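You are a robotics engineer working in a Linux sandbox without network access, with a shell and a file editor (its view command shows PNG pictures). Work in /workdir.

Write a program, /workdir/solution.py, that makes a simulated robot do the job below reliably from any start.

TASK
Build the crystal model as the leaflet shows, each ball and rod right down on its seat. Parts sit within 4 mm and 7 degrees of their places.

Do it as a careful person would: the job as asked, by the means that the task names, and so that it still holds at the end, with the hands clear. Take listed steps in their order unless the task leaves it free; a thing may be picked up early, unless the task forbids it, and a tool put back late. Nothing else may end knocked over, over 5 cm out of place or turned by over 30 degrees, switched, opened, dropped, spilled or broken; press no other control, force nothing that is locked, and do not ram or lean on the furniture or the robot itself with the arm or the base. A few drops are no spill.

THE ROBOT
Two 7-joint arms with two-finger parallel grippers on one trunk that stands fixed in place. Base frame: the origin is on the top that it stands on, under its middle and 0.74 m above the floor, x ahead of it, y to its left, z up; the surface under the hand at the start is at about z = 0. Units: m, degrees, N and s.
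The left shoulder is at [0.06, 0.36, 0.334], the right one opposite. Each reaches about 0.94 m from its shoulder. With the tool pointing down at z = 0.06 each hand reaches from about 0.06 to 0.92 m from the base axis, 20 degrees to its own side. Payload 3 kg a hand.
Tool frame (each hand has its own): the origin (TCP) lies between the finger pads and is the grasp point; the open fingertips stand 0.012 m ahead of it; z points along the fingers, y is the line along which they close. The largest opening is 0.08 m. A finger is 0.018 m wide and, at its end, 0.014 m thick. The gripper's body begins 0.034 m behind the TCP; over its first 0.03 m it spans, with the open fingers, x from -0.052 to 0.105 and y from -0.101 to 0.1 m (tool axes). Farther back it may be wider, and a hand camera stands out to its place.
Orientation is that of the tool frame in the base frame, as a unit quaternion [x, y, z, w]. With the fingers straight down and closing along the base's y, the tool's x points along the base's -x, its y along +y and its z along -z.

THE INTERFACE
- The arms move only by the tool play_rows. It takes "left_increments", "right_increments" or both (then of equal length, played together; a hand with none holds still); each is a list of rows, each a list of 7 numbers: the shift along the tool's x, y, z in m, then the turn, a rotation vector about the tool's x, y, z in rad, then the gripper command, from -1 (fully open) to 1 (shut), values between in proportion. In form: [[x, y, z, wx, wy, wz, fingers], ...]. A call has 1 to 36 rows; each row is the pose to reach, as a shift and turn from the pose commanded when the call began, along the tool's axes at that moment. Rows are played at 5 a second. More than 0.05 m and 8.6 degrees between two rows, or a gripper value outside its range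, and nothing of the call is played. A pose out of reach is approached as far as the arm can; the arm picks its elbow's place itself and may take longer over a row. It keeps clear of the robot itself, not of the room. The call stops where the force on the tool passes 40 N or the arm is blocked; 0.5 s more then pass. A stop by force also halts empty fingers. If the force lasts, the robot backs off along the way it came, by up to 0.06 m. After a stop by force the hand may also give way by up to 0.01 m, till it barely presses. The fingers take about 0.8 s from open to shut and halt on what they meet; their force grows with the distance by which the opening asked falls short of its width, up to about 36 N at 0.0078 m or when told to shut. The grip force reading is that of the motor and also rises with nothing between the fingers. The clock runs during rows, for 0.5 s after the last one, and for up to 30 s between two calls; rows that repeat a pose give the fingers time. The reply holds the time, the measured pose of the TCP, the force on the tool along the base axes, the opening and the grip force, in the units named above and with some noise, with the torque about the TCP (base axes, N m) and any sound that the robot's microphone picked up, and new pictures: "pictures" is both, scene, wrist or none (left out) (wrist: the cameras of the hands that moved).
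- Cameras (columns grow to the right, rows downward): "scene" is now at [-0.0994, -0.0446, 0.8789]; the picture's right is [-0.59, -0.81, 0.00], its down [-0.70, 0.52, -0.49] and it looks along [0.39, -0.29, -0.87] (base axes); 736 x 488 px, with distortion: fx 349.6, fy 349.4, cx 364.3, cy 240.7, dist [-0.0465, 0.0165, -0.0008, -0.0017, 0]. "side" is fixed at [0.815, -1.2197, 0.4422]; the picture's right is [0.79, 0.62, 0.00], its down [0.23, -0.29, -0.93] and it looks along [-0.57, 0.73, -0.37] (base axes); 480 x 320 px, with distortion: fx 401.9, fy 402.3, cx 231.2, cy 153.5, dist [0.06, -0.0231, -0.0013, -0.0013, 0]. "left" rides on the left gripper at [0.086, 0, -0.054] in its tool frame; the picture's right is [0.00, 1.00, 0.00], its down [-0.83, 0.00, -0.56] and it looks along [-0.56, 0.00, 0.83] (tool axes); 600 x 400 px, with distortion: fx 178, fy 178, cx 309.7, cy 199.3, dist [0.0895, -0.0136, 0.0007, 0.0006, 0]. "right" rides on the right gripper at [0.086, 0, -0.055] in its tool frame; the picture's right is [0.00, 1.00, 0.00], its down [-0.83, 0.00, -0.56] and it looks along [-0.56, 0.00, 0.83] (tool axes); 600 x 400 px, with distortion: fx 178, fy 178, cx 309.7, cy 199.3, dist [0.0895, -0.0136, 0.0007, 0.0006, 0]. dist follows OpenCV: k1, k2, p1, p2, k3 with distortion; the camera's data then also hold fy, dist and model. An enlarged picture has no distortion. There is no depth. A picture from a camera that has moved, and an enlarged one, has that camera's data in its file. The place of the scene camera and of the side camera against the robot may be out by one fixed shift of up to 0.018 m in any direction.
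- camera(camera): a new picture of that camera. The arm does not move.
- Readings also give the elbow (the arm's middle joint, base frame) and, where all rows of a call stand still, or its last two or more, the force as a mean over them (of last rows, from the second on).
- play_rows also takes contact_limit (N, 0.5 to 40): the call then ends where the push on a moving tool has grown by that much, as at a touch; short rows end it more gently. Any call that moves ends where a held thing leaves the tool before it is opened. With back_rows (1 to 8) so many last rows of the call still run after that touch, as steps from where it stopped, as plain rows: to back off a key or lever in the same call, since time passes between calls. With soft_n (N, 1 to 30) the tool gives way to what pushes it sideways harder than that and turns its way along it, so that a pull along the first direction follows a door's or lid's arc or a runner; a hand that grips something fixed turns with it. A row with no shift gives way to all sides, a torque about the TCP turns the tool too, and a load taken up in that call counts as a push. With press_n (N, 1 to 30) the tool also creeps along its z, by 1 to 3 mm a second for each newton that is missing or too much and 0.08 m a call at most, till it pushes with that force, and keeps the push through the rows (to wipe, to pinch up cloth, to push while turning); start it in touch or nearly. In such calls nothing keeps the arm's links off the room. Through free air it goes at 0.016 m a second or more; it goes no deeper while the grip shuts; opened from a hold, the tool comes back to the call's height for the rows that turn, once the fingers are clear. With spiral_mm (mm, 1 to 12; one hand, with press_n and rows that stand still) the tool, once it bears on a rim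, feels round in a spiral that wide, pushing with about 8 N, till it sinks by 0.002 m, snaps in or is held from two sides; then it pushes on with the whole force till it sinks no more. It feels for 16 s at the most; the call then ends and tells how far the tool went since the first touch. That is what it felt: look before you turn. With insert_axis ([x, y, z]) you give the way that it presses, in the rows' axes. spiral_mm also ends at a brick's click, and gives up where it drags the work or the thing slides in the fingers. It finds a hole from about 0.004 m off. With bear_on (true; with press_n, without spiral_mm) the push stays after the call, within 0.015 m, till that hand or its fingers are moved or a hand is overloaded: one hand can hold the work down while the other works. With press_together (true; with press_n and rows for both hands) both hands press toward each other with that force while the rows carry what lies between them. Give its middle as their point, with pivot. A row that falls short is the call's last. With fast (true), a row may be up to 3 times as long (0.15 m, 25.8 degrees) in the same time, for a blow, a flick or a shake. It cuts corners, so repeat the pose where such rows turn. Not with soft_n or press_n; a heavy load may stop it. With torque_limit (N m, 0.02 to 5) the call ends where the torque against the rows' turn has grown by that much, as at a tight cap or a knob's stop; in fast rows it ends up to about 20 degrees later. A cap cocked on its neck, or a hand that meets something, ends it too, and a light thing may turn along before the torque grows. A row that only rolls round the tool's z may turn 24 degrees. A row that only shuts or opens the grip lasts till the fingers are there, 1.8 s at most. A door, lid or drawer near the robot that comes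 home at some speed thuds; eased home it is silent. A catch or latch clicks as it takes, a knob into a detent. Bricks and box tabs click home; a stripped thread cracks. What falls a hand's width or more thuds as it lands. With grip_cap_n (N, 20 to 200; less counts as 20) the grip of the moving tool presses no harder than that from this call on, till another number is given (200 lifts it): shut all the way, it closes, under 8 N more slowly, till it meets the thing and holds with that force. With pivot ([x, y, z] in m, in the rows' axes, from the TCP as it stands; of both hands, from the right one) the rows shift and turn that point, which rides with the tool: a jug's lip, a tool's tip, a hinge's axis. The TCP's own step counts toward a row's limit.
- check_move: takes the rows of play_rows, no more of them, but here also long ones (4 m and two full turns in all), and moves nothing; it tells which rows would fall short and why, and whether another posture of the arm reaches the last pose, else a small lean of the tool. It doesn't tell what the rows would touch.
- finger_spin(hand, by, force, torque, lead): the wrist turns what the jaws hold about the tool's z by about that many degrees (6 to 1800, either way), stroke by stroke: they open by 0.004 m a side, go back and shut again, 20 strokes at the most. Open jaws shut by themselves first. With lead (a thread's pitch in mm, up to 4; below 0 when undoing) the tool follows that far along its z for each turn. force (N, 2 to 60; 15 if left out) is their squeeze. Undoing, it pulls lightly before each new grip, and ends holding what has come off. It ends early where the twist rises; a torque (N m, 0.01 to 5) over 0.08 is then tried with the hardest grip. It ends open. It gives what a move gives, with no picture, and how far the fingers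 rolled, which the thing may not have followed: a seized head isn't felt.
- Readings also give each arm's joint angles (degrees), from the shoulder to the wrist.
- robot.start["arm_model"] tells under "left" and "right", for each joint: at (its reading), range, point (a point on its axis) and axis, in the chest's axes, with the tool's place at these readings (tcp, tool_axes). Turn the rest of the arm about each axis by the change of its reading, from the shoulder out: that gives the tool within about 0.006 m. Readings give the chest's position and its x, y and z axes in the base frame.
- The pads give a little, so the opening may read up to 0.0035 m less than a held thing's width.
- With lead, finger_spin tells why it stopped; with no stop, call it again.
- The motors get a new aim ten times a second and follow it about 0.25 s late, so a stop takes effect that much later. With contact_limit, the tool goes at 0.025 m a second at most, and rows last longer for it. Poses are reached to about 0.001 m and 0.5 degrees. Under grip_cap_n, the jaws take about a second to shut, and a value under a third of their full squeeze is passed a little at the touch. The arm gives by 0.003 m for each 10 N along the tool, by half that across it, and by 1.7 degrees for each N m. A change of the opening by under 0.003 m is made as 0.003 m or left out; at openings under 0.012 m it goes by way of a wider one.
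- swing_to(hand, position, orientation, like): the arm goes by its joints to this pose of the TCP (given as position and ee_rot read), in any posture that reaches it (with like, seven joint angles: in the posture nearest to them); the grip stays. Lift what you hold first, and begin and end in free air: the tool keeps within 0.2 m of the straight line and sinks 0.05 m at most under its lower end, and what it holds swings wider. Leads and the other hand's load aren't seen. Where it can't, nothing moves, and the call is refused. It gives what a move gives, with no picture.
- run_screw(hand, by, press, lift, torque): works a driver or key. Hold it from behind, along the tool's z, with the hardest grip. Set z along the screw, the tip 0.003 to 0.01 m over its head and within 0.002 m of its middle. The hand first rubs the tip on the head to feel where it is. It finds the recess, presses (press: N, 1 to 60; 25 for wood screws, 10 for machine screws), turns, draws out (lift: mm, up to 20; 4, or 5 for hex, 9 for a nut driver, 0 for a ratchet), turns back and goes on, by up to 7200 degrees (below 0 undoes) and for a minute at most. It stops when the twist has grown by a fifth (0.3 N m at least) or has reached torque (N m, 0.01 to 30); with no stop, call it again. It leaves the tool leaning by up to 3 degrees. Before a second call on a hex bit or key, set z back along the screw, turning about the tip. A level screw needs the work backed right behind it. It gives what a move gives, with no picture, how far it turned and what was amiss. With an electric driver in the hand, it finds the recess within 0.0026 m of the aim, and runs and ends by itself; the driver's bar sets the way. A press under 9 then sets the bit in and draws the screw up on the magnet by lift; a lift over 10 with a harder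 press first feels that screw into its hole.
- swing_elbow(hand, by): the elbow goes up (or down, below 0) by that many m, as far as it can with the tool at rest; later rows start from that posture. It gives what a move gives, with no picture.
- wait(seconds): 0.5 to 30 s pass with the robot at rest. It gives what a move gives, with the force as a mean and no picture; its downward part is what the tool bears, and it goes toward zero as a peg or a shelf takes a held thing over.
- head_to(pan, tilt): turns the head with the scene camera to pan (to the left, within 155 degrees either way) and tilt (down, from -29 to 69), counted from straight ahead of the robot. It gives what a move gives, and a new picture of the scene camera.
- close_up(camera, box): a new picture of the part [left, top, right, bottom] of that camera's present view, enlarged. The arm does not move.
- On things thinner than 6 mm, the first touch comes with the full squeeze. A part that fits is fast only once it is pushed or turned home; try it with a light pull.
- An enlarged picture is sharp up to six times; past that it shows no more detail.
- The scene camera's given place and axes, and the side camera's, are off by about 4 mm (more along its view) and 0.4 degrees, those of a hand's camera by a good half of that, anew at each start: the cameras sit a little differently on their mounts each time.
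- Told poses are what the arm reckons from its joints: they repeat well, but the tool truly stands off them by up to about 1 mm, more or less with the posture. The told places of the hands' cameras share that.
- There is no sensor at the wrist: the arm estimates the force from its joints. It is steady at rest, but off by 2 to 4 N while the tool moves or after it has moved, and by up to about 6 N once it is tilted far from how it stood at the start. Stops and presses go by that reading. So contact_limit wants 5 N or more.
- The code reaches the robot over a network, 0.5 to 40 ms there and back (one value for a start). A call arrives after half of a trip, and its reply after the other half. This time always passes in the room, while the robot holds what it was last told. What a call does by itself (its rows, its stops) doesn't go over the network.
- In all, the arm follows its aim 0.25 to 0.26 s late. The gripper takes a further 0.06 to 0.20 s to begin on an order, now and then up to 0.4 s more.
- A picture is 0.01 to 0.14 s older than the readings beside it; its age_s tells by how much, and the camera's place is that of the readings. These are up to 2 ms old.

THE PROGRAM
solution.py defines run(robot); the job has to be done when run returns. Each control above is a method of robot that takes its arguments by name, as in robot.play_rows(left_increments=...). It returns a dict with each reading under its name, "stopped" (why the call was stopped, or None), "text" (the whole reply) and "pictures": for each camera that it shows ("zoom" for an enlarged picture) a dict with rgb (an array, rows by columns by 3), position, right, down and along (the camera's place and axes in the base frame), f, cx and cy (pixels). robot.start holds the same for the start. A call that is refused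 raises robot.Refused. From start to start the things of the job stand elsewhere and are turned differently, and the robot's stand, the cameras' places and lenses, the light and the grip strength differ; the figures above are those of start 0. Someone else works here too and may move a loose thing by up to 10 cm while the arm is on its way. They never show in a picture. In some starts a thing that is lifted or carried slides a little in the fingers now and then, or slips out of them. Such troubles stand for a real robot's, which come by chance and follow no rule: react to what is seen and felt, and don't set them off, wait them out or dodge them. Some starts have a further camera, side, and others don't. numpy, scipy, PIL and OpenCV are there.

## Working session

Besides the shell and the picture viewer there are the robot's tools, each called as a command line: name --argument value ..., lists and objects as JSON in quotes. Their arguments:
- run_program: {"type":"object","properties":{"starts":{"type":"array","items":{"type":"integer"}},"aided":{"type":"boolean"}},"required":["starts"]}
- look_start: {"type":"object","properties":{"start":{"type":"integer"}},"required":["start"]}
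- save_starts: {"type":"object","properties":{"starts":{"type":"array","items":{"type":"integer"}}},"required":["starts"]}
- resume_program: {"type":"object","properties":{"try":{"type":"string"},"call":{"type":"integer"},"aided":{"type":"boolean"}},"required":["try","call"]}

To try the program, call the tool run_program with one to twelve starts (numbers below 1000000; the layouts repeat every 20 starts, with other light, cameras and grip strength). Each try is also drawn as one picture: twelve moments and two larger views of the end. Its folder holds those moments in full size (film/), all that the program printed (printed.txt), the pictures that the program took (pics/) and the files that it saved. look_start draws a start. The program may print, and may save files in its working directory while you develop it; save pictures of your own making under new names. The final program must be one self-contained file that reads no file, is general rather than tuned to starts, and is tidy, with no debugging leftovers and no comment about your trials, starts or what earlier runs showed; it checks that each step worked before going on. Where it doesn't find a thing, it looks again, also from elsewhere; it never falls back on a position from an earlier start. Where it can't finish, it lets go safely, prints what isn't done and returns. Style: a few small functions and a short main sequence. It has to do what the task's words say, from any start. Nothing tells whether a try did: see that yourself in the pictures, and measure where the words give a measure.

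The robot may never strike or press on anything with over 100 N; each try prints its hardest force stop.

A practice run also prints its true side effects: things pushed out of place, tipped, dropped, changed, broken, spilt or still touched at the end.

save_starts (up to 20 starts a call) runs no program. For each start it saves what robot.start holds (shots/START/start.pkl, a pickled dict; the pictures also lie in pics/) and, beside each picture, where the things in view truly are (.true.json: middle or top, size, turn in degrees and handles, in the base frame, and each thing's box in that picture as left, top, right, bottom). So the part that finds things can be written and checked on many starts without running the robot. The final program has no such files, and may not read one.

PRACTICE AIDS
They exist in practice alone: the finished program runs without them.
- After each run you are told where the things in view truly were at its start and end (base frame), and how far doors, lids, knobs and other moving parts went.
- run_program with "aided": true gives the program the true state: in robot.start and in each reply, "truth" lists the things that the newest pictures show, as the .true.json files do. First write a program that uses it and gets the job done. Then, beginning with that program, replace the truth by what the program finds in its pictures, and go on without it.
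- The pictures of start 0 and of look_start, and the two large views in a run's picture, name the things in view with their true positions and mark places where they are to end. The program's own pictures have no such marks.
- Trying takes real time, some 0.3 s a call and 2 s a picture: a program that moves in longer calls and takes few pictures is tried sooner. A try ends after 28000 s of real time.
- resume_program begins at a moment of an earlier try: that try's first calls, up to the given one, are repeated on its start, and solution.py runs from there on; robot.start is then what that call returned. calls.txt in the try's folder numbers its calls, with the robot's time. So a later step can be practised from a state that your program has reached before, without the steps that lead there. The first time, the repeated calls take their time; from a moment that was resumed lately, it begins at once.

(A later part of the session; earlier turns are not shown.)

```bash
cd /workdir && cat src/d_arm.py src/e_plan.py
```

```text
# ---------------------------------------------------------------- the arm

SHOULDER = np.array([0.06, -0.36, 0.0])
DOWN = turn('y', 180)
WRIST = 0.207                   # from the TCP back to the wrist


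class Trouble(Exception):
    """A step did not go as planned."""


class Misgrip(Trouble):
    """The trouble lies in how the load is held; the table is as it was."""


def tool(yaw, tilt=0.0):
    """The fingers point down, then lean by tilt with the camera's side up."""
    return turn('z', yaw) @ DOWN @ turn('y', tilt)


def raised(pose, height):
    return pose[0] + height * UP, pose[1]


def radius(p):
    """The distance from the arm's column."""
    return norm((p - SHOULDER)[..., :2])


def wrist_yaw(p, R):
    """How far the hand is turned about the upright against its bearing from the arm's column."""
    upright = R @ DOWN.T
    yaw = np.arctan2(upright[..., 1, 0] - upright[..., 0, 1], upright[..., 0, 0] + upright[..., 1, 1])
    return (np.degrees(yaw) - heading(p - SHOULDER) + 135) % 360 - 135


def posture(p, R):
    """A pose as its distance and bearing from the arm's column, its height, its yaw against that bearing, and its lean."""
    bearing, yaw = heading(p - SHOULDER), wrist_yaw(p, R)
    return np.r_[radius(p), bearing, p[2], yaw, Rot.from_matrix(turn('z', -bearing - yaw) @ R @ DOWN.T).as_rotvec()]


def sweep(start, goal):
    """Poses from one pose to another, well round the column and within the wrist's travel."""
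    a, b = posture(*start), posture(*goal)
    first, last = (radius(p - WRIST * R[:, 2]) for p, R in (start, goal))
    count = int(max(norm(goal[0] - start[0]) / 0.03, abs(b[1] + b[3] - a[1] - a[3]) / 12, norm(b[4:] - a[4:]) / 0.2))
    poses = []
    for k, (r, bearing, z, yaw, *lean) in enumerate(np.linspace(a, b, count + 2)):
        R, out = turn('z', bearing + yaw) @ Rot.from_rotvec(lean).as_matrix() @ DOWN, turn('z', bearing)[:, 0]
        p, least = SHOULDER + r * out + z * UP, min(0.34, first + 0.02 * k, last + 0.02 * (count + 1 - k))
        poses.append((p + out * max(0.0, least - radius(p - WRIST * R[:, 2])), R))
    return poses


def in_steps(poses, step):
    """The way from the first pose through the others, by at most that step and 7 degrees at a time."""
    steps = []
    for (p0, R0), (p1, R1) in zip(poses, poses[1:]):
        spin = Rot.from_matrix(R0.T @ R1).as_rotvec()
        shares = np.linspace(0, 1, int(max(norm(p1 - p0) / step, np.degrees(norm(spin)) / 7)) + 2)[1:, None]
        steps += zip(p0 + shares * (p1 - p0), R0 @ Rot.from_rotvec(shares * spin).as_matrix())
    return steps


HUB = np.array([0.46, -0.53, 0.38]), tool(0, 19)        # in free air; here the arm changes its posture
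DETOUR = 5                                              # the cost of taking a load there


class Linkage:
    """Foresees the postures of the arm, which follows its tool with the least motion of its joints."""

    def __init__(self, start):
        model, chest = start['arm_model']['right'], np.array(start['chest axes'])
        self.zero, self.limits = np.radians(model['at']), np.radians(model['range']).T
        self.points = start['chest position'] + np.vstack([model['point'], model['tcp']]) @ chest
        self.axes, self.R = model['axis'] @ chest, (model['tool_axes'] @ chest).T
        self.postures = np.radians([(-23 - roll, -5, roll, 118, 0, 86, -23) for roll in range(-60, 61, 15)])
        for _ in range(6):
            self.postures = self.step(self.postures, *HUB)[0]

    def step(self, q, p, R):
        """Move each row of joint angles toward a pose; also returns how tight it was for the arm."""
        turns = [Rot.from_rotvec(np.outer(a, axis)).as_matrix() for a, axis in zip((q - self.zero).T, self.axes)]
        frames = np.array(list(itertools.accumulate(turns, np.matmul)))
        links, axes = (np.einsum('jnab,jb->jna', frames, v) for v in (np.diff(self.points, axis=0), self.axes))
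        levers = np.cumsum(links[::-1], axis=0)[::-1]
        J = np.dstack([np.cross(axes, levers), axes]).transpose(1, 2, 0)
        way = np.c_[p - self.points[0] - levers[0], Rot.from_matrix(R @ (frames[-1] @ self.R).swapaxes(1, 2)).as_rotvec()]
        free = np.ones(q.shape, bool)
        for _ in range(2):
            JT = J.swapaxes(1, 2) * free[..., None]
            wish = q + (JT @ np.linalg.solve(J @ JT + 2e-5 * np.eye(6), way[..., None]))[..., 0]
            moved = np.clip(wish, *self.limits)
            free &= moved == wish
        left = way - np.einsum('nij,nj->ni', J, moved - q)
        elbow, wrist = self.points[0] + links[:3].sum(axis=0), links[:5].sum(axis=0)
        astray = box_distance(elbow, ((-0.06, -1, 0.44), (1, -0.2, 1)))
        folded = np.maximum(0.185 - np.minimum(norm(wrist - 0.07 * axes[1]), norm(wrist + 0.07 * axes[1])), 0)
        cramped = np.maximum(1 - np.minimum(moved - self.limits[0], self.limits[1] - moved) / 0.14, 0)
        return moved, norm(np.c_[astray / 0.028, folded / 0.013, cramped, left[:, :3] / 0.001, left[:, 3:] / 0.007])

    def hardship(self, q, poses):
        """For each posture to start from, how hard the way through the poses is. It is infinite where a joint runs out,
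        the wrist comes near the shoulder, or the elbow near the wall behind, the trunk or the things on the table."""
        worst, travel = np.zeros(len(q)), 0
        for pose in in_steps(poses, 0.015):
            before, (q, tight) = q, self.step(q, *pose)
            worst, travel = np.maximum(worst, tight), travel + norm(q - before)
        return np.where(worst < 1.6, 2 * worst ** 2 + 0.1 * travel, np.inf)


class Arm:
    """The right arm with its camera, and what it holds (in the tool's axes)."""

    def __init__(self, robot):
        self.robot, self.state, self.linkage = robot, robot.start, Linkage(robot.start)
        self.opening, self.load, self.mount = 0.08, None, np.zeros(6)
        self.lens = robot.start['pictures'].get('right') or robot.camera(camera='right')['pictures']['right']
        self.eye = Thing('camera', *camera_pose(self.lens)).seen_from(*self.pose)

    @property
    def pose(self):
        return np.array(self.state['right_position']), Rot.from_quat(self.state['right_ee_rot']).as_matrix()

    @property
    def gap(self):
        return self.state['right_finger_gap']

    def held(self):
        return [self.load.moved(*self.pose)] if self.load else []

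    def note(self, reply):
        """Take in the readings after a move."""
        self.state = reply
        if self.load and self.gap < 0.4 * self.load.shape.width:
            kind, self.load = self.load.kind, None
            raise Trouble(f'the {kind} slipped out of the fingers')

    def rows(self, poses):
        p0, R0 = self.pose
        fingers, spin, rows = float(np.clip(1 - self.opening / 0.04, -1, 1)), np.zeros(3), []
        for p, R in poses:
            short = Rot.from_matrix(R0.T @ R).as_rotvec()
            spin = min(short, short - 2 * np.pi * unit(short), key=lambda way: norm(way - spin))
            rows.append([*((p - p0) @ R0).tolist(), *spin.tolist(), fingers])
        return rows

    def play(self, poses, **limits):
        self.note(self.robot.play_rows(right_increments=self.rows(poses), **limits))

    def follow(self, poses, step=0.04, **limits):
        """Go through the poses, by at most step a row, and come to rest; returns why it was stopped, if it was."""
        steps = in_steps([self.pose, *poses, poses[-1]], step)
        while steps:
            turned = np.array([norm(row[3:6]) for row in self.rows(steps[:36])])
            count = int(np.argmax(np.r_[turned > 2.8, True]))
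            self.play(steps[:count], **limits)
            if self.state['stopped']:
                return self.state['stopped']
            p, R = steps[count - 1]
            if 'out of reach' in self.state['text'] and norm(self.pose[0] - p) + 0.1 * norm((self.pose[1] - R).ravel()) > 0.005:
                raise Trouble('a pose was out of reach')
            steps = steps[count:]
        return None

    def move(self, poses, step=0.04, **limits):
        stopped = self.follow(poses, step, **limits)
        if stopped:
            raise Trouble(f'a move was stopped: {stopped}')

    def hardship(self, poses):
        return self.linkage.hardship(np.radians([self.state['right_joint angles']]), [self.pose] + poses)[0]

    def reaches(self, poses):
        """Whether the arm can go through these poses from where it is."""
        keys = [poses[i] for i in np.unique(np.linspace(0, len(poses) - 1, 36).round().astype(int))]
        try:
            return 'every row is in reach' in self.robot.check_move(right_increments=self.rows(keys))['text']
        except self.robot.Refused:
            return False

    def swing(self, joints):
        """Take up another posture at the hub."""
        with suppress(self.robot.Refused):
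            self.note(self.robot.swing_to(hand='right', position=HUB[0].tolist(), like=np.degrees(joints).tolist(),
                                          orientation=Rot.from_matrix(HUB[1]).as_quat().tolist()))

    def grip(self, opening):
        self.opening = opening
        self.play([self.pose] * 2)

    def picture(self, box, in_the_way=()):
        p, R = self.pose
        fingers = [p + block(*corners) @ R.T for corners in hand_boxes(self.gap)[:5]]
        fingers += [thing.at(cloud) for thing in in_the_way for cloud, _ in thing.shape.solids]
        reply = self.robot.close_up(camera='right', box=[int(edge) for edge in box])
        return View(reply['pictures']['zoom'], self.mount, fingers)

    def look(self, points, margin=6):
        """An enlarged picture of the part of the camera's view that holds these points."""
        q = self.eye.moved(*self.pose).local(points)
        xy = np.clip(q[:, :2] / np.maximum(q[:, 2:], 0.01), -1.5, 1.5)
        squared, k = np.sum(xy ** 2, axis=1, keepdims=True), self.lens.get('dist', (0, 0))
        uv = self.lens['f'] * xy * (1 + k[0] * squared + k[1] * squared ** 2) + [self.lens['cx'], self.lens['cy']]
        size = np.array(self.lens['rgb'].shape[1::-1])
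        low, high = np.clip(uv.min(axis=0) - margin, 0, size), np.clip(uv.max(axis=0) + margin, 0, size)
        half = size * np.clip(np.max((high - low) / size), 1 / 6, 1) / 2
        middle = np.clip((low + high) / 2, half, size - half)
        return self.picture([*(middle - half), *(middle + half)])

    def viewpoint(self, target, yaw, tilt, distance):
        """The pose from which the camera has the target a little above the middle of its picture."""
        R = tool(yaw, tilt)
        return target - R @ (self.eye.p + distance * self.eye.R @ unit(np.array([0, -0.4, 1]))), R


# ---------------------------------------------------------------- choosing grips and ways

OPENING = {'green ball': 0.05, 'red ball': 0.048, 'stemmed ball': 0.048, 'centre rod': 0.024, 'corner rod': 0.024,
           'frame': 0.016}


def clearance(P, R, gap, things, load=None):
    """For each pose, the room that the gripper and its load have among the things; flat tops count 2 mm more."""
    boxes, spheres = hand_boxes(gap), np.vstack([np.zeros((0, 4))] + [t.beads() for t in things])
    spheres = spheres[box_distance(spheres[:, :3], (P.min(axis=0), P.max(axis=0))) < 0.33]
    local = spheres[:, :3] @ R - P[:, None] @ R
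    pose, sphere = np.nonzero((np.abs(local[..., 0] - 0.025) < 0.13) & (np.abs(local[..., 1]) < 0.15) & (local[..., 2] < 0.06))
    room = np.full(len(P), 0.04)
    np.minimum.at(room, pose, np.min([box_distance(local[pose, sphere], box) for box in boxes], axis=0) - spheres[sphere, 3])
    own = np.vstack([np.c_[block(*box), np.full(8, -0.002)] for box in boxes] + ([load.beads()] if load else []))
    for bead in load.beads()[::2] if load else ():
        room = np.minimum(room, np.min(norm(local - bead[:3]) - spheres[:, 3], axis=1, initial=1) - bead[3])
    points = P[:, None] + own[:, :3] @ R.transpose(0, 2, 1)
    heights = [points[..., 2]] + [box_distance(t.local(points), t.shape.box) for t in things if t.shape.box is not None]
    return np.minimum(room, np.min(np.array(heights) - own[:, 3], axis=(0, 2)))


def strain(P, R):
    """How awkward each pose is for the arm: 0 for an easy one, infinite beyond its travel."""
    wrist, yaw = radius(P - WRIST * R[..., 2]), wrist_yaw(P, R)
    cost = (np.maximum(0.3 - wrist, 0) / 0.03) ** 2 + (np.maximum(wrist - 0.68, 0) / 0.05) ** 2 + ((yaw - 40) / 150) ** 4
    cost += (np.maximum(0.135 - radius(P + R @ [0.11, 0, -0.06]), 0) / 0.015) ** 2      # the camera nears the column
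    possible = (wrist > 0.262) & (yaw > -98) & (yaw < 178) & (R[:, 2, 2] < 0.3) & (np.abs(R[:, 2, 1]) < 0.55)
    possible &= P[:, 1] < 0.17
    return np.where(possible, cost + 3 * np.abs(R[:, 2, 1]), np.inf)


def hand_poses(load, part, things):
    """The poses that have the load where that part is and can be reached from above, each after its cost."""
    if part.kind == 'frame':
        turns = part.R @ turn('z', np.arange(0, 360, 90)[:, None])
    else:
        slant = turn('z', heading(part.axis)) @ turn('y', angle(part.axis, UP))
        turns = slant @ turn('z', np.arange(0, 360, 10)[:, None])
    if part.kind != 'stemmed ball' and part.axis[2] < 0.9:      # either end can be its top
        turns = np.vstack([turns, turns @ turn('x', 180)])
    R = turns @ load.R.T
    P = part.p - R @ load.p
    cost = strain(P, R)
    P, R, cost = P[cost < np.inf], R[cost < np.inf], cost[cost < np.inf]

    def room(among, lifts, play=0.0):
        stack = np.vstack([P + lift * UP for lift in lifts]), np.vstack([R] * len(lifts))
        return clearance(*stack, OPENING[part.kind] + play, among).reshape(len(lifts), -1).min(axis=0)

    if not len(P):
        return []
    free = room([t for t in things if t is not part], (0, 0.02, 0.05))
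    cost += 3 * (np.maximum(0.014 - free, 0) / 0.01) ** 2 + 5 * (free < 0.004)
    good = (free > 0.002) & (room([part], (0.006, 0.012, 0.02, 0.03), 0.006) > 0.001)
    return [(cost[i], (P[i], R[i])) for i in np.argsort(cost) if good[i]]


def holds(kind):
    """The ways in which the fingers can hold a part of that kind, as its poses in the tool's axes.
    Only the corners of the pads can take a rod off a flat top."""
    shape, part = SHAPES[kind], Thing(kind, np.zeros(3))
    spots, tilts = [(0, 0, shape.hold)], range(-72, 100, 6)
    rolls, pads = (0, -10, 10, -18, 18), [(0, 0.003), (0, 0.008)]
    if shape.hold:
        rolls, pads = [0], [(0, 0.003), (0, 0.007), (0.006, 0.009)]
    if kind == 'corner rod':
        spots = [(0, 0, z) for z in (shape.hold, 0.02, 0, -0.02, -0.046)]
    if kind == 'frame':
        spots, tilts, rolls, pads = [(0, 0.07, 0), (0, -0.07, 0)], (0, 8, 15, 28), [0], [(0, 0.005), (0, 0.0095)]
    turns = [(tool(0, tilt) @ turn('x', roll), np.sign(tilt)) for tilt in tilts for roll in rolls]
    return [part.seen_from(spot - R @ (side * x, 0, z), R) for R, side in turns for spot in spots for x, z in pads]


def awkwardness(load):
    """A hold is the worse the more the hand leans, the shallower it is and the less of the load the camera sees."""
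    cost = (angle(load.axis, -UP) / 60) ** 2 + 0.3 * (load.axis[0] < -0.1)
    spot = min(norm(load.at([(0, y, load.shape.hold) for y in (-0.07, 0, 0.07)])))
    cost += np.interp(spot, (0.005, 0.007, 0.008, 0.0095, 0.015, 0.02, 0.09), (0, 0.5, 0.5, 2, 2, 9, 12))
    if load.shape.stems:
        tilt = np.degrees(np.arctan2(load.axis[0], -load.axis[2]))
        cost += np.clip((tilt - 19) / 8, 0, 2) ** 2
    return cost


def yaw_cost(a, b):
    return abs(wrist_yaw(*a) - wrist_yaw(*b)) / 400


def transfers(kind, parts, goal, things):
    """Plans (cost, part, grip, load, placing) to bring a part to the goal, or without one just to the hub.
    parts maps each part of that kind to a cost of its own."""
    fixed = [t for t in things if t not in parts or goal and norm(t.p - goal.p) > 0.12]
    options = [(load, hand_poses(load, goal, fixed)[:3] if goal else [(0, HUB)]) for load in holds(kind)]
    options = sorted((o for o in options if o[1]), key=lambda o: awkwardness(o[0]) + o[1][0][0])
    plans, counts = [], dict.fromkeys(parts, 0)
    for (load, placings), part in itertools.product(options, parts):
        if counts[part] < 14:
            grips = hand_poses(load, part, things)[:3]
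            counts[part] += bool(grips)
            plans += [(parts[part] + awkwardness(load) + a + b + yaw_cost(grip, placing), part, grip, load, placing)
                      for a, grip in grips for b, placing in placings]
    return sorted(plans, key=lambda plan: plan[0])


def ranked(options, toil):
    """Options, each led by its cost, in the order of that plus their toil, which is only worked out as far as needed."""
    waiting = []
    for option in sorted(options, key=lambda option: option[0]):
        waiting = sorted(waiting + [(option[0] + toil(*option), option)], key=lambda pair: pair[0])
        while waiting and waiting[0][0] < option[0] + 1.2:
            yield waiting.pop(0)[1]
    yield from (option for total, option in waiting if total < np.inf)


def seat_pose(load, goal, R):
    """The pose of the hand, turned as little as can be from R, that has its load at the goal."""
    R = align(R @ load.axis, goal.axis) @ R
    if load.kind == 'frame':
        R = turn('z', (heading(goal.R[:, 0]) - heading(R @ load.R[:, 0]) + 45) % 90 - 45) @ R
    return goal.p - R @ load.p, R


def route(start, goal, gap, things, load=None):
    """Poses that lead straight up from the start, across as low as leaves room, and straight down to the goal."""
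    P, R = map(np.array, zip(*sweep(start, goal)))
    while P[:, 2].min() < 0.42 and clearance(P, R, gap, things, load).min() < 0.028:
        P[:, 2] = np.maximum(P[:, 2], P[:, 2].min() + 0.015)
    across = list(zip(P, R))
    return across[:1] + across + across[-1:] + [goal]
```

```bash
cd /workdir && cat src/f_job.py
```

```text
# ---------------------------------------------------------------- the bench


@dataclass
class Bench:
    """What is known of the table: the plates, the loose parts and the parts on their seats."""
    arm: Arm
    plates: dict = field(default_factory=dict)
    loose: list = field(default_factory=list)
    built: dict = field(default_factory=dict)
    filled: set = field(default_factory=set)        # every seat that has had its part
    failures: int = 0                               # with the part that is in the fingers

    @property
    def things(self):
        return [*self.plates.values(), *self.built.values(), *self.loose]

    def goal(self, seat):
        return Thing(seat.kind, self.plates[seat.plate].at(seat.spot), self.plates[seat.plate].R)

    def next_seats(self):
        """The empty seats of the first unfinished step; the nearest, where the arm needs most room, comes first."""
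        empty = next(filter(None, ([seat for seat in step if seat not in self.built] for step in LEAFLET)), [])
        return sorted(empty, key=lambda seat: radius(self.goal(seat).p))

    def spare_seats(self, kinds):
        free = [seat for seat in SPARE if seat.kind in kinds and all(distance(self.goal(seat), t) > 0.003 for t in self.loose)]
        return sorted(free, key=lambda seat: -radius(self.goal(seat).p))[:3]

    def route(self, stops, load, without=None):
        """The way from each of these poses to the next."""
        gap, things = max(self.arm.opening, self.arm.gap), [t for t in self.things if t is not without]
        return [pose for a, b in zip(stops, stops[1:]) for pose in route(a, b, gap, things, load)]

    def toil(self, stops, load, without=None):
        """How hard it is for the arm, in its best posture, to get to these poses in turn and away again."""
        way, linkage = self.route([HUB, *stops, HUB], load, without), self.arm.linkage
        return linkage.hardship(linkage.postures, [HUB] + way).min()


def go(bench, goal, work=(), onward=()):
    """Travel to the goal, in a posture in which the arm can also go through the poses of its work there and onward.
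    Returns whether there was such a way. With a load, the posture is only changed where it has to be."""
    arm, rest = bench.arm, [*work, goal, *onward]
    rest += bench.route([rest[-1], HUB], arm.load)
    direct = arm.hardship(bench.route([arm.pose, goal], arm.load) + rest)
    fresh = arm.linkage.hardship(arm.linkage.postures, [HUB] + bench.route([HUB, goal], arm.load) + rest)
    step = 0.03 if arm.load else 0.045
    if direct > fresh.min() + (DETOUR if arm.load else 0.5):
        arm.move(bench.route([arm.pose, HUB], arm.load), step)
        arm.swing(arm.linkage.postures[fresh.argmin()])
    way = bench.route([arm.pose, goal], arm.load)
    if arm.hardship(way + rest) == np.inf or not arm.reaches([*way, *work]) or onward and not arm.reaches(way + onward):
        return False
    arm.move(way, step)
    return True


def visit(bench, poses):
    """Bring the hand to each of these poses that is free and in reach, from the nearer end of the row."""
    arm = bench.arm
    for p, R in min(poses, poses[::-1], key=lambda row: norm(row[0][0] - arm.pose[0])):
        free = p[1] < 0.12 and clearance(p[None], R[None], arm.gap, bench.things, arm.load)[0] > 0.02
        if free and go(bench, (p, R)):
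            yield


def look_round(bench, thing, margin):
    """Enlarged pictures of a thing from three sides."""
    arm, bearing = bench.arm, heading(thing.p - SHOULDER)
    poses = [arm.viewpoint(thing.p, bearing + yaw, tilt, 0.4) for yaw, tilt in ((-65, 30), (0, 40), (75, 30))]
    return [arm.look(extent(thing, margin)) for _ in visit(bench, poses)]


def overview(bench, spread, jitter):
    """Pictures of the whole work area from above, from a zigzag of places that widens with the spread."""
    arm, middle = bench.arm, bench.plates['base'].p[0] if bench.plates else 0.32
    row = np.linspace(-0.95, -0.13, 5) if spread % 2 else np.linspace(-1.02, 0, 6)
    poses = [arm.viewpoint(np.array([middle - 0.055, y + jitter, 0]), 0, 19 - 4.5 * spread * (-1) ** i, 0.46)
             for i, y in enumerate(row)]
    return [arm.picture((170, top, 430, top + 173), arm.held()) for _ in visit(bench, poses) for top in (0, 85)]


def second_look(bench, part):
    """A part that isn't upright, as enlarged pictures show it; or None."""
    views, others = look_round(bench, part, 0.025), [t for t in bench.things if t is not part]
    if len(views) < 2:
        return part
    return identify(Thing(part.shape.colour, part.p), views, others) if part.shape.radius else find_rod(views, others, part)


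def calibrate(bench, views):
    """Find how the camera sits on the hand, from views of the base from several sides."""
    base = find_square(views, 'base', [])
    if not base:
        raise Trouble('the base was not found')
    views = look_round(bench, base, 0.012) + views
    for reach in (0.006, 0.002):
        fit([base], views, [base], (0.005, 0.005, 0.001), (0, 0, 2), reach, mount=bench.arm.mount)


def standing_rods(bench, views):
    """The corner rods that stand, upright or a little aslant, in the rack or on a seat that still counts as empty."""
    places = [bench.goal(seat) for seat in SPARE + bench.next_seats() if seat.kind == 'corner rod']
    ways, shares = WAYS[angle(WAYS, UP) < 11], {}
    for rod in (rod for rod in places if all(distance(rod, t) > 0 for t in bench.loose)):
        foot = rod.p - 0.058 * UP
        way = ways[shaft_contrast(views, bench.things, foot + 0.01 * ways, foot + 0.105 * ways).argmax()]
        aslant = Thing(rod.kind, foot + 0.058 * way, align(UP, way))
        upright, leaning = (fit([t], views, bench.things + [t], (0.001, 0.001, 0.0005), t is aslant, 0.002) for t in (rod, aslant))
        shares[rod if upright > leaning - 0.12 else aslant] = max(upright, leaning - 0.12)
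    return sorted((rod for rod in shares if shares[rod] > 0.5), key=shares.get, reverse=True)[:missing(bench, 'corner rod')]


def missing(bench, kind):
    """How many parts of that kind are not accounted for."""
    wanted = sum(seat.kind == kind for step in LEAFLET for seat in step)
    return wanted - sum(t.kind == kind for t in bench.things + bench.arm.held())


def leaflet_wall(tray):
    """The leaflet leans back behind the tray; this slab stands in front of wherever it may be."""
    R, foot = turn('y', 68), np.array([tray.at(tray.shape.marks[0][0])[:, 0].min() - 0.015, -0.75, 0])
    return Thing('leaflet', foot - R @ [0.14, 0, 0.1], R)


def find_plates(bench, views, scene):
    plates = {kind: find_square(views, kind, scene, bench.plates.get(kind)) for kind in PLATES}
    for kind, plate in plates.items():
        if not plate:
            raise Trouble(f'the {kind} was not found')
    if bench.plates:
        quarters = np.round((heading(bench.plates['base'].R[:, 0]) - heading(plates['base'].R[:, 0])) / 90)
        plates['base'].R = plates['base'].R @ turn('z', 90 * quarters)
    bench.plates = dict(plates, leaflet=leaflet_wall(plates['tray']))


def take_stock(bench, views):
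    """Work out from these views where everything is, and which of the seated parts are still on their seats."""
    def unseated(parts):
        return [b for b in balls if all(norm(b.p - t.p) > 0.012 for t in parts if t.shape.radius)]

    def present(part):
        found = any(norm(b.p - part.p) < (0.011 if part.kind == 'stemmed ball' else 0.003) for b in balls)
        return found or fit([part], views, scene, 0.001, 0.5) > 0.3

    balls = [ball for colour in CHROMA for ball in find_balls(views, colour)]
    find_plates(bench, views, [*bench.built.values(), *unseated(bench.built.values())])
    seated = {seat: bench.goal(seat) for seat in bench.filled}
    scene = [*bench.plates.values(), *seated.values(), *unseated(seated.values())]
    bench.built = {seat: bench.goal(seat) for seat, part in seated.items() if present(part)}
    bench.loose = unseated(bench.built.values())
    bench.loose = list(filter(None, [identify(b, views, [t for t in bench.things if t is not b]) for b in bench.loose]))
    if missing(bench, 'frame'):
        bench.loose += filter(None, [find_frame(views, bench.things)])
    if missing(bench, 'corner rod') > 0:
        bench.loose += standing_rods(bench, views)
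    while missing(bench, 'corner rod') > 0 and (rod := find_rod(views, bench.things)):
        bench.loose.append(rod)


def release_leaning(bench, views):
    """A stemmed ball stays aslant in its hole after a knock; it counts as loose again if the hand can get at it."""
    for seat in (seat for seat in list(bench.built) if seat.kind == 'stemmed ball'):
        part = bench.built[seat]
        ball, others = Thing('red', part.p), [t for t in bench.things if t is not part]
        share = fit([ball], views, others + [ball], (0.005, 0.005, 0.001), 0, 0.008)
        aslant = Thing(part.kind, ball.p, align(UP, ball.p - part.p + 0.095 * UP))
        if share > 0.4 and norm(ball.p - part.p) > 0.0045 and transfers(part.kind, {aslant: 0}, part, others):
            del bench.built[seat]
            bench.loose.append(aslant)


def survey(bench, attempt):
    """Look over the table, from more and more places till all parts are accounted for."""
    views = []
    for spread in (1, 2, 3):
        views += overview(bench, spread, 0.02 * ((attempt + 1) % 3 - 1))
        if len(views) < 6:
            raise Trouble('the arm could not look over the table')
        if not bench.arm.mount.any():
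            calibrate(bench, views)
        take_stock(bench, views)
        if not any(missing(bench, kind) for kind in OPENING):
            break
    askew = [t for t in bench.loose if t.kind != 'frame' and t.axis[2] < (0.9999 if t.shape.radius else 0.95)]
    bench.loose = list(filter(None, [second_look(bench, t) if t in askew else t for t in bench.loose]))
    if bench.failures < 4:
        release_leaning(bench, views)


# ---------------------------------------------------------------- looking closely

def close_ups(arm, thing):
    """Enlarged pictures of a part: of its ball, its ends or its eyes."""
    shape = thing.shape
    heights = [0] * bool(shape.radius) + [0.014 - shape.foot] * bool(shape.stems) + [shape.foot - 0.01] * bool(shape.hold)
    spots = [((0, 0, z), 0.021) for z in heights] or [((*at, 0), 0.035) for at in CORNERS]
    return [arm.look(thing.at(spot) + r * WAYS) for spot, r in spots]


def spot_part(bench, part):
    """Look again where a loose part lies."""
    before, views = part.copy(), close_ups(bench.arm, part)
    twist = (0.3, 0.3, 2) if part.axis[2] > 0.9999 else 3
    for reach in (0.003, 0.007):
        part.p, part.R = before.p, before.R
        share = fit([part], views, bench.things, (0.002, 0.002, 0.0007), twist, reach)
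        if share > 0.6:
            break
    if share < 0.4 or norm(part.p - before.p) > 0.008:
        raise Trouble(f'the {part.kind} is not where it was')


def rocked(frame):
    """The frame tipped a little either way about each of its sides."""
    sides = [(frame.at((*at, 0)), frame.R @ turn('z', 90 * i)) for i, at in enumerate(EDGES)]
    return [frame.seen_from(p, R).moved(p, R @ turn('y', tip)) for p, R in sides for tip in (-5, -2.5, 2.5, 5)]


def slips(bench, part, views):
    """Guesses at how a part may lie after it has slid or swung in the fingers. A rod that points at the camera
    shows too little to be borne out."""
    p, R = bench.arm.pose
    if part.shape.width < 0.02:
        shifts = ([-s * part.axis for s in np.arange(-0.012, 0.033, 0.004)] if part.shape.hold else
                  [R @ (x, 0, z) for x in np.arange(-0.024, 0.025, 0.008) for z in (0, 0.005)])
        guesses = [part.moved(shift).seen_from(p, R).moved(p, R @ turn('y', pitch))
                   for shift in shifts for pitch in range(-24, 25, 4 if part.shape.hold else 8)]
        least = min(0.22, 0.8 * norm(np.cross(part.axis, unit(views[0].p - part.p)))) * bool(part.shape.hold)
        return [t for t in guesses if norm(np.cross(t.axis, unit(views[0].p - t.p))) >= least]
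    ball = Thing(part.shape.colour, part.p)
    fit([ball], views, bench.things + [ball], 0.005, 0, 0.008)
    part, ways = Thing(part.kind, ball.p, part.R), WAYS[angle(WAYS, part.axis) < 50]
    if part.shape.stems:
        return aim_stem(part, views, bench.things, ways)
    swung = [part.turned(R @ turn('y', pitch) @ R.T) for pitch in range(-45, 46, 10)]
    return [aim_bore(part, views, bench.things, ways, held=True)[0]] + swung


def spot_load(bench):
    """Look how the part lies in the fingers; where it isn't as expected, search for it."""
    arm = bench.arm

    def match(part, views, slack=1, reach=0.004):
        share = fit([part], views, bench.things + [part], slack * np.array([0.0012, 0.0007, 0.0012]),
                    slack * np.array([1.5, 2, 1.5]), reach, arm.pose[1])
        if part.shape.stems or not part.shape.radius:
            return share
        plain, = bore_contrast(part, views, bench.things, part.axis[None], held=True)
        return share - 0.3 + np.clip(2 * plain, 0, 0.3)

    def settle(part, views, slack):
        reaches = {part: 0.003 + 0.001 * slack, part.copy(): 0.0012}
        merits = {guess: match(guess, views, slack, reach) for guess, reach in reaches.items()}
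        if part.kind == 'frame' and merits[part] < 0.85:
            merits.update((guess, match(guess, views)) for guess in rocked(part))
        return max(merits.items(), key=lambda pair: pair[1])

    expected, = arm.held()
    views = close_ups(arm, expected)
    part, merit = settle(expected.copy(), views, 1)
    if merit < (0.86 if part.shape.hold else 0.72):
        views.append(arm.look(extent(part, 0.025)))
        guess = max(slips(bench, expected, views), key=lambda guess: match(guess, views, 2, 0.005))
        other, other_merit = settle(guess, close_ups(arm, guess), 2)
        if other_merit > merit + 0.05:
            part, merit = other, other_merit
    if merit < 0.35:
        raise Misgrip(f'the {part.kind} was not made out in the fingers')
    arm.load = part.seen_from(*arm.pose)


def spot_seat(bench, seat):
    """Look again where the seat's plate stands with all that is on it, most closely at the seat."""
    arm, goal, plate = bench.arm, bench.goal(seat), bench.plates[seat.plate]
    socket, before = goal.p - (goal.shape.foot - seat.depth) * UP, plate.p
    views = [arm.look(extent(plate)), arm.look(socket + block([-0.03] * 3, [0.03, 0.03, 0.01]))]
    body = [plate] + [part for other, part in bench.built.items() if other.plate == seat.plate]
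    share = fit(body, views, bench.things + arm.held(), (0.002, 0.002, 0.0007), (0, 0, 0.7))
    if share < 0.4 or norm(plate.p - before) > 0.006:
        raise Trouble(f'the {plate.kind} is not where it was')
    if goal.shape.stems:
        fit(body, views[1:], bench.things + arm.held(), (0.001, 0.001, 0), 0, 0.0015, near=socket)


# ---------------------------------------------------------------- taking and seating a part

def urgency(bench, part):
    """A cost for each part: those that have strayed onto the base go first, then those that crowd the frame."""
    on_base = np.abs(bench.plates['base'].local(part.p)[:2]).max() < 0.12
    return -10 * on_base + sum(30 * norm(part.p - t.p) for t in bench.loose if t.kind == 'frame' and not part.shape.stems)


def reach_for(bench, targets):
    """Bring the open hand above a part that can go to the first of these seats; returns it, its grip and the load.
    Failing that, any grip will do that gets a part out of a tight spot."""
    def toil(_, part, grip, load, placing):
        return sum(bench.toil(stops, load, part) for stops in ([[grip, placing]] if direct else [[grip], [placing]]))

    aims = [(seat.kind, bench.goal(seat), direct) for seat in targets for direct in (True, False)]
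    for kind, goal, direct in aims + [(kind, None, False) for kind in sorted({seat.kind for seat in targets})]:
        parts = {t: urgency(bench, t) for t in bench.loose if t.kind == kind}
        bench.arm.opening = OPENING[kind]
        for _, part, grip, load, placing in ranked(transfers(kind, parts, goal, bench.things)[:180:3], toil):
            above = raised(grip, max(extent(part, 0.035)[:, 2].max() - grip[0][2], 0.05))
            if go(bench, above, [grip], bench.route([above, placing if direct else HUB], load, part)):
                return part, grip, load
    raise Trouble(f'no {targets[0].kind} was found that can be picked up')


def take(bench, targets):
    """Pick up a part for one of these seats."""
    arm = bench.arm
    part, grip, load = reach_for(bench, targets)
    hand, planned = Thing('hand', *grip).seen_from(part.p, part.R), load.moved(*grip).seen_from(part.p, part.R)
    if part.kind != 'corner rod' or part.axis[2] > 0.95:        # a lying rod's outline is lost among its shadows
        spot_part(bench, part)
    hand = hand.moved(part.p, part.R)
    arm.move([raised((hand.p, hand.R), 0.025)], 0.02)
    arm.move([(hand.p, hand.R)], 0.005, contact_limit=10)
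    arm.grip(0)
    if abs(arm.gap + 0.0015 - part.shape.width) > 0.003:
        raise Trouble(f'the fingers missed the {part.kind}')
    bench.loose.remove(part)
    bench.failures = 0
    arm.load = planned.moved(part.p, part.R).seen_from(*arm.pose)
    arm.load.p[1] = load.p[1]
    arm.move([raised(arm.pose, 0.012), raised(arm.pose, 0.05)], 0.012)


def carry(bench, targets):
    """Bring the load to above the first of these seats that it can get to; returns that seat."""
    def toil(_, pose):
        direct = arm.hardship(bench.route([arm.pose, pose, HUB], arm.load))
        return direct if direct < np.inf else DETOUR + bench.toil([pose], arm.load)

    arm = bench.arm
    spot_load(bench)
    for seat in (seat for seat in targets if seat.kind == arm.load.kind):
        for _, pose in ranked(hand_poses(arm.load, bench.goal(seat), bench.things), toil):
            if go(bench, raised(pose, seat.depth + 0.04), [pose]):
                return seat
    raise Misgrip(f'the {arm.load.kind} cannot be brought to a seat as it is held')


def line_up(bench, seat, nudge):
    """Bring the load to just above its seat by sight, nudged toward the camera; returns the pose that seats it."""
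    arm = bench.arm
    for height in (0.012, 0.003):
        spot_load(bench)
        if angle(arm.held()[0].axis, UP) > 8:
            raise Misgrip(f'the {seat.kind} has swung in the fingers')
        spot_seat(bench, seat)
        p, R = seat_pose(arm.load, bench.goal(seat), arm.pose[1])
        if clearance(p[None], R[None], OPENING[seat.kind], bench.things)[0] < 0:
            raise Misgrip(f'there is no room to seat the {seat.kind} as it is held')
        pose = p + nudge * unit(R @ arm.eye.p * [1, 1, 0]), R
        arm.move([raised(pose, seat.depth + height + 0.005), raised(pose, seat.depth + height)], 0.005, contact_limit=14)
    return pose


def press_home(bench, seat, pose):
    """Lower the load till it bears firmly; returns how far short of its seat it then is."""
    arm = bench.arm
    for limit in (12, 24):
        if not arm.follow([raised(pose, -0.01)], 0.003, contact_limit=limit):
            return np.inf
        short = arm.pose[0][2] - pose[0][2]
        if not 0.002 < short < seat.depth - 0.003:
            break
    if short < 0.005:
        spot_load(bench)
        part, = arm.held()
        short = max(norm(part.p - bench.goal(seat).p), angle(part.axis, UP) / 2000)
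    return short


def put(bench, seat):
    """Put the load on its seat, let it go and see that it sits there."""
    arm, side = bench.arm, 1
    for nudge in (0, 0.0015, -0.0015, 0.003, -0.003):
        pose = line_up(bench, seat, side * nudge)
        short = press_home(bench, seat, pose)
        if short < 0.0035:
            break
        if not nudge and short < seat.depth:
            side = -1
        arm.move([raised(arm.pose, 0.012), raised(pose, seat.depth + 0.025)], 0.008)
    else:
        raise Misgrip(f'the {seat.kind} did not go onto its seat')
    arm.load, part = None, bench.goal(seat)
    bench.loose.append(part)
    arm.grip(OPENING[seat.kind])
    arm.move([raised(arm.pose, 0.01), raised(arm.pose, 0.06)], 0.015)
    share = fit([part], close_ups(arm, part), bench.things, (0.001, 0.001, 0.002), 1.5)
    if share < 0.45 or norm(part.p - bench.goal(seat).p) > 0.0035:
        raise Trouble(f'the {seat.kind} does not sit on its seat')
    if seat in SPARE:
        raise Trouble(f'the {seat.kind} had to be set down on the way')
    bench.loose.remove(part)
    bench.built[seat] = bench.goal(seat)
    bench.filled.add(seat)


def set_down(bench):
    """Lay the load down at a free spot, best between the tray's rails, where nothing rolls away."""
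    arm, tray = bench.arm, bench.plates['tray']
    others = [t for t in bench.things if t is not tray]
    spots = [tray.at((x, y, TRAY_TOP)) for y in (0, 0.09, -0.09) for x in (-0.03, -0.08, 0.02, 0.07)]
    for spot, yaw in itertools.product(spots, (0, 90, -60, 150)):
        R = tool(heading(spot - SHOULDER) + yaw)
        spheres = arm.load.moved(np.zeros(3), R).beads()
        p = spot - [*spheres[:, :2].mean(axis=0), min(-0.012, np.min(spheres[:, 2] - spheres[:, 3]))]
        if clearance(p[None], R[None], 0.05, others, arm.load)[0] > 0.004 and go(bench, (p + 0.04 * UP, R), [(p, R)]):
            arm.follow([(p - 0.005 * UP, R)], 0.004, contact_limit=8)
            kind, arm.load = arm.load.kind, None
            raise Trouble(f'the {kind} had to be laid down on the way')
    raise Trouble(f'no free spot was found for the {arm.load.kind}')


# ---------------------------------------------------------------- the job

def make_room(arm):
    """Park the left hand aside, and stretch the right arm till its elbow is well off the wall behind."""
    start = arm.robot.start
    way = ([0.52, 0.42, 0.38] - np.array(start['left_position'])) @ Rot.from_quat(start['left_ee_rot']).as_matrix()
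    shifts = np.linspace(0 * way, way, int(norm(way) / 0.04) + 2)[1:]
    arm.note(arm.robot.play_rows(left_increments=[[*shift.tolist(), 0, 0, 0, -1] for shift in shifts]))
    p, R = arm.pose
    arm.follow([(p + max(0.43 - radius(p), 0) * unit((p - SHOULDER) * [1, 1, 0]), R)])


def build(bench):
    """Fill the empty seats in the leaflet's order. A part that keeps failing as it is held is put by and taken anew."""
    arm = bench.arm
    while empty := bench.next_seats():
        spare = bench.spare_seats({thing.kind for thing in empty + arm.held()})
        if not arm.load:
            take(bench, empty + spare)
        if bench.failures > 1 + bool(spare):
            set_down(bench)
        put(bench, carry(bench, spare if bench.failures > 1 else empty + spare))


def back_off(arm):
    """Get clear of the work after a trouble."""
    with suppress(Trouble):
        if not arm.load:
            arm.grip(max(arm.gap + 0.008, 0.024))
        p, R = arm.pose
        ways = (in_steps([(p, R), (p + 0.06 * UP + out * unit(p - SHOULDER) * [1, 1, 0], R)], 0.015) for out in (0, 0.015, 0.03, 0.06))
        for way in itertools.islice(filter(arm.reaches, ways), 1):
            arm.follow(way)


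def run(robot):
    bench, trouble = Bench(Arm(robot)), None
    make_room(bench.arm)
    for attempt in range(30):
        try:
            if not isinstance(trouble, Misgrip):
                survey(bench, attempt)
            if not bench.next_seats():
                print('The model is built.')
                return
            trouble = None
            build(bench)
        except Trouble as error:
            print(f'Trying again: {error}.')
            trouble, bench.failures = error, bench.failures + 1
            back_off(bench.arm)
        if bench.failures > 7:
            break
    if bench.arm.load:
        with suppress(Trouble):
            set_down(bench)
        back_off(bench.arm)
    print('Not on its seat:', ', '.join(seat.kind for step in LEAFLET for seat in step if seat not in bench.built))
```

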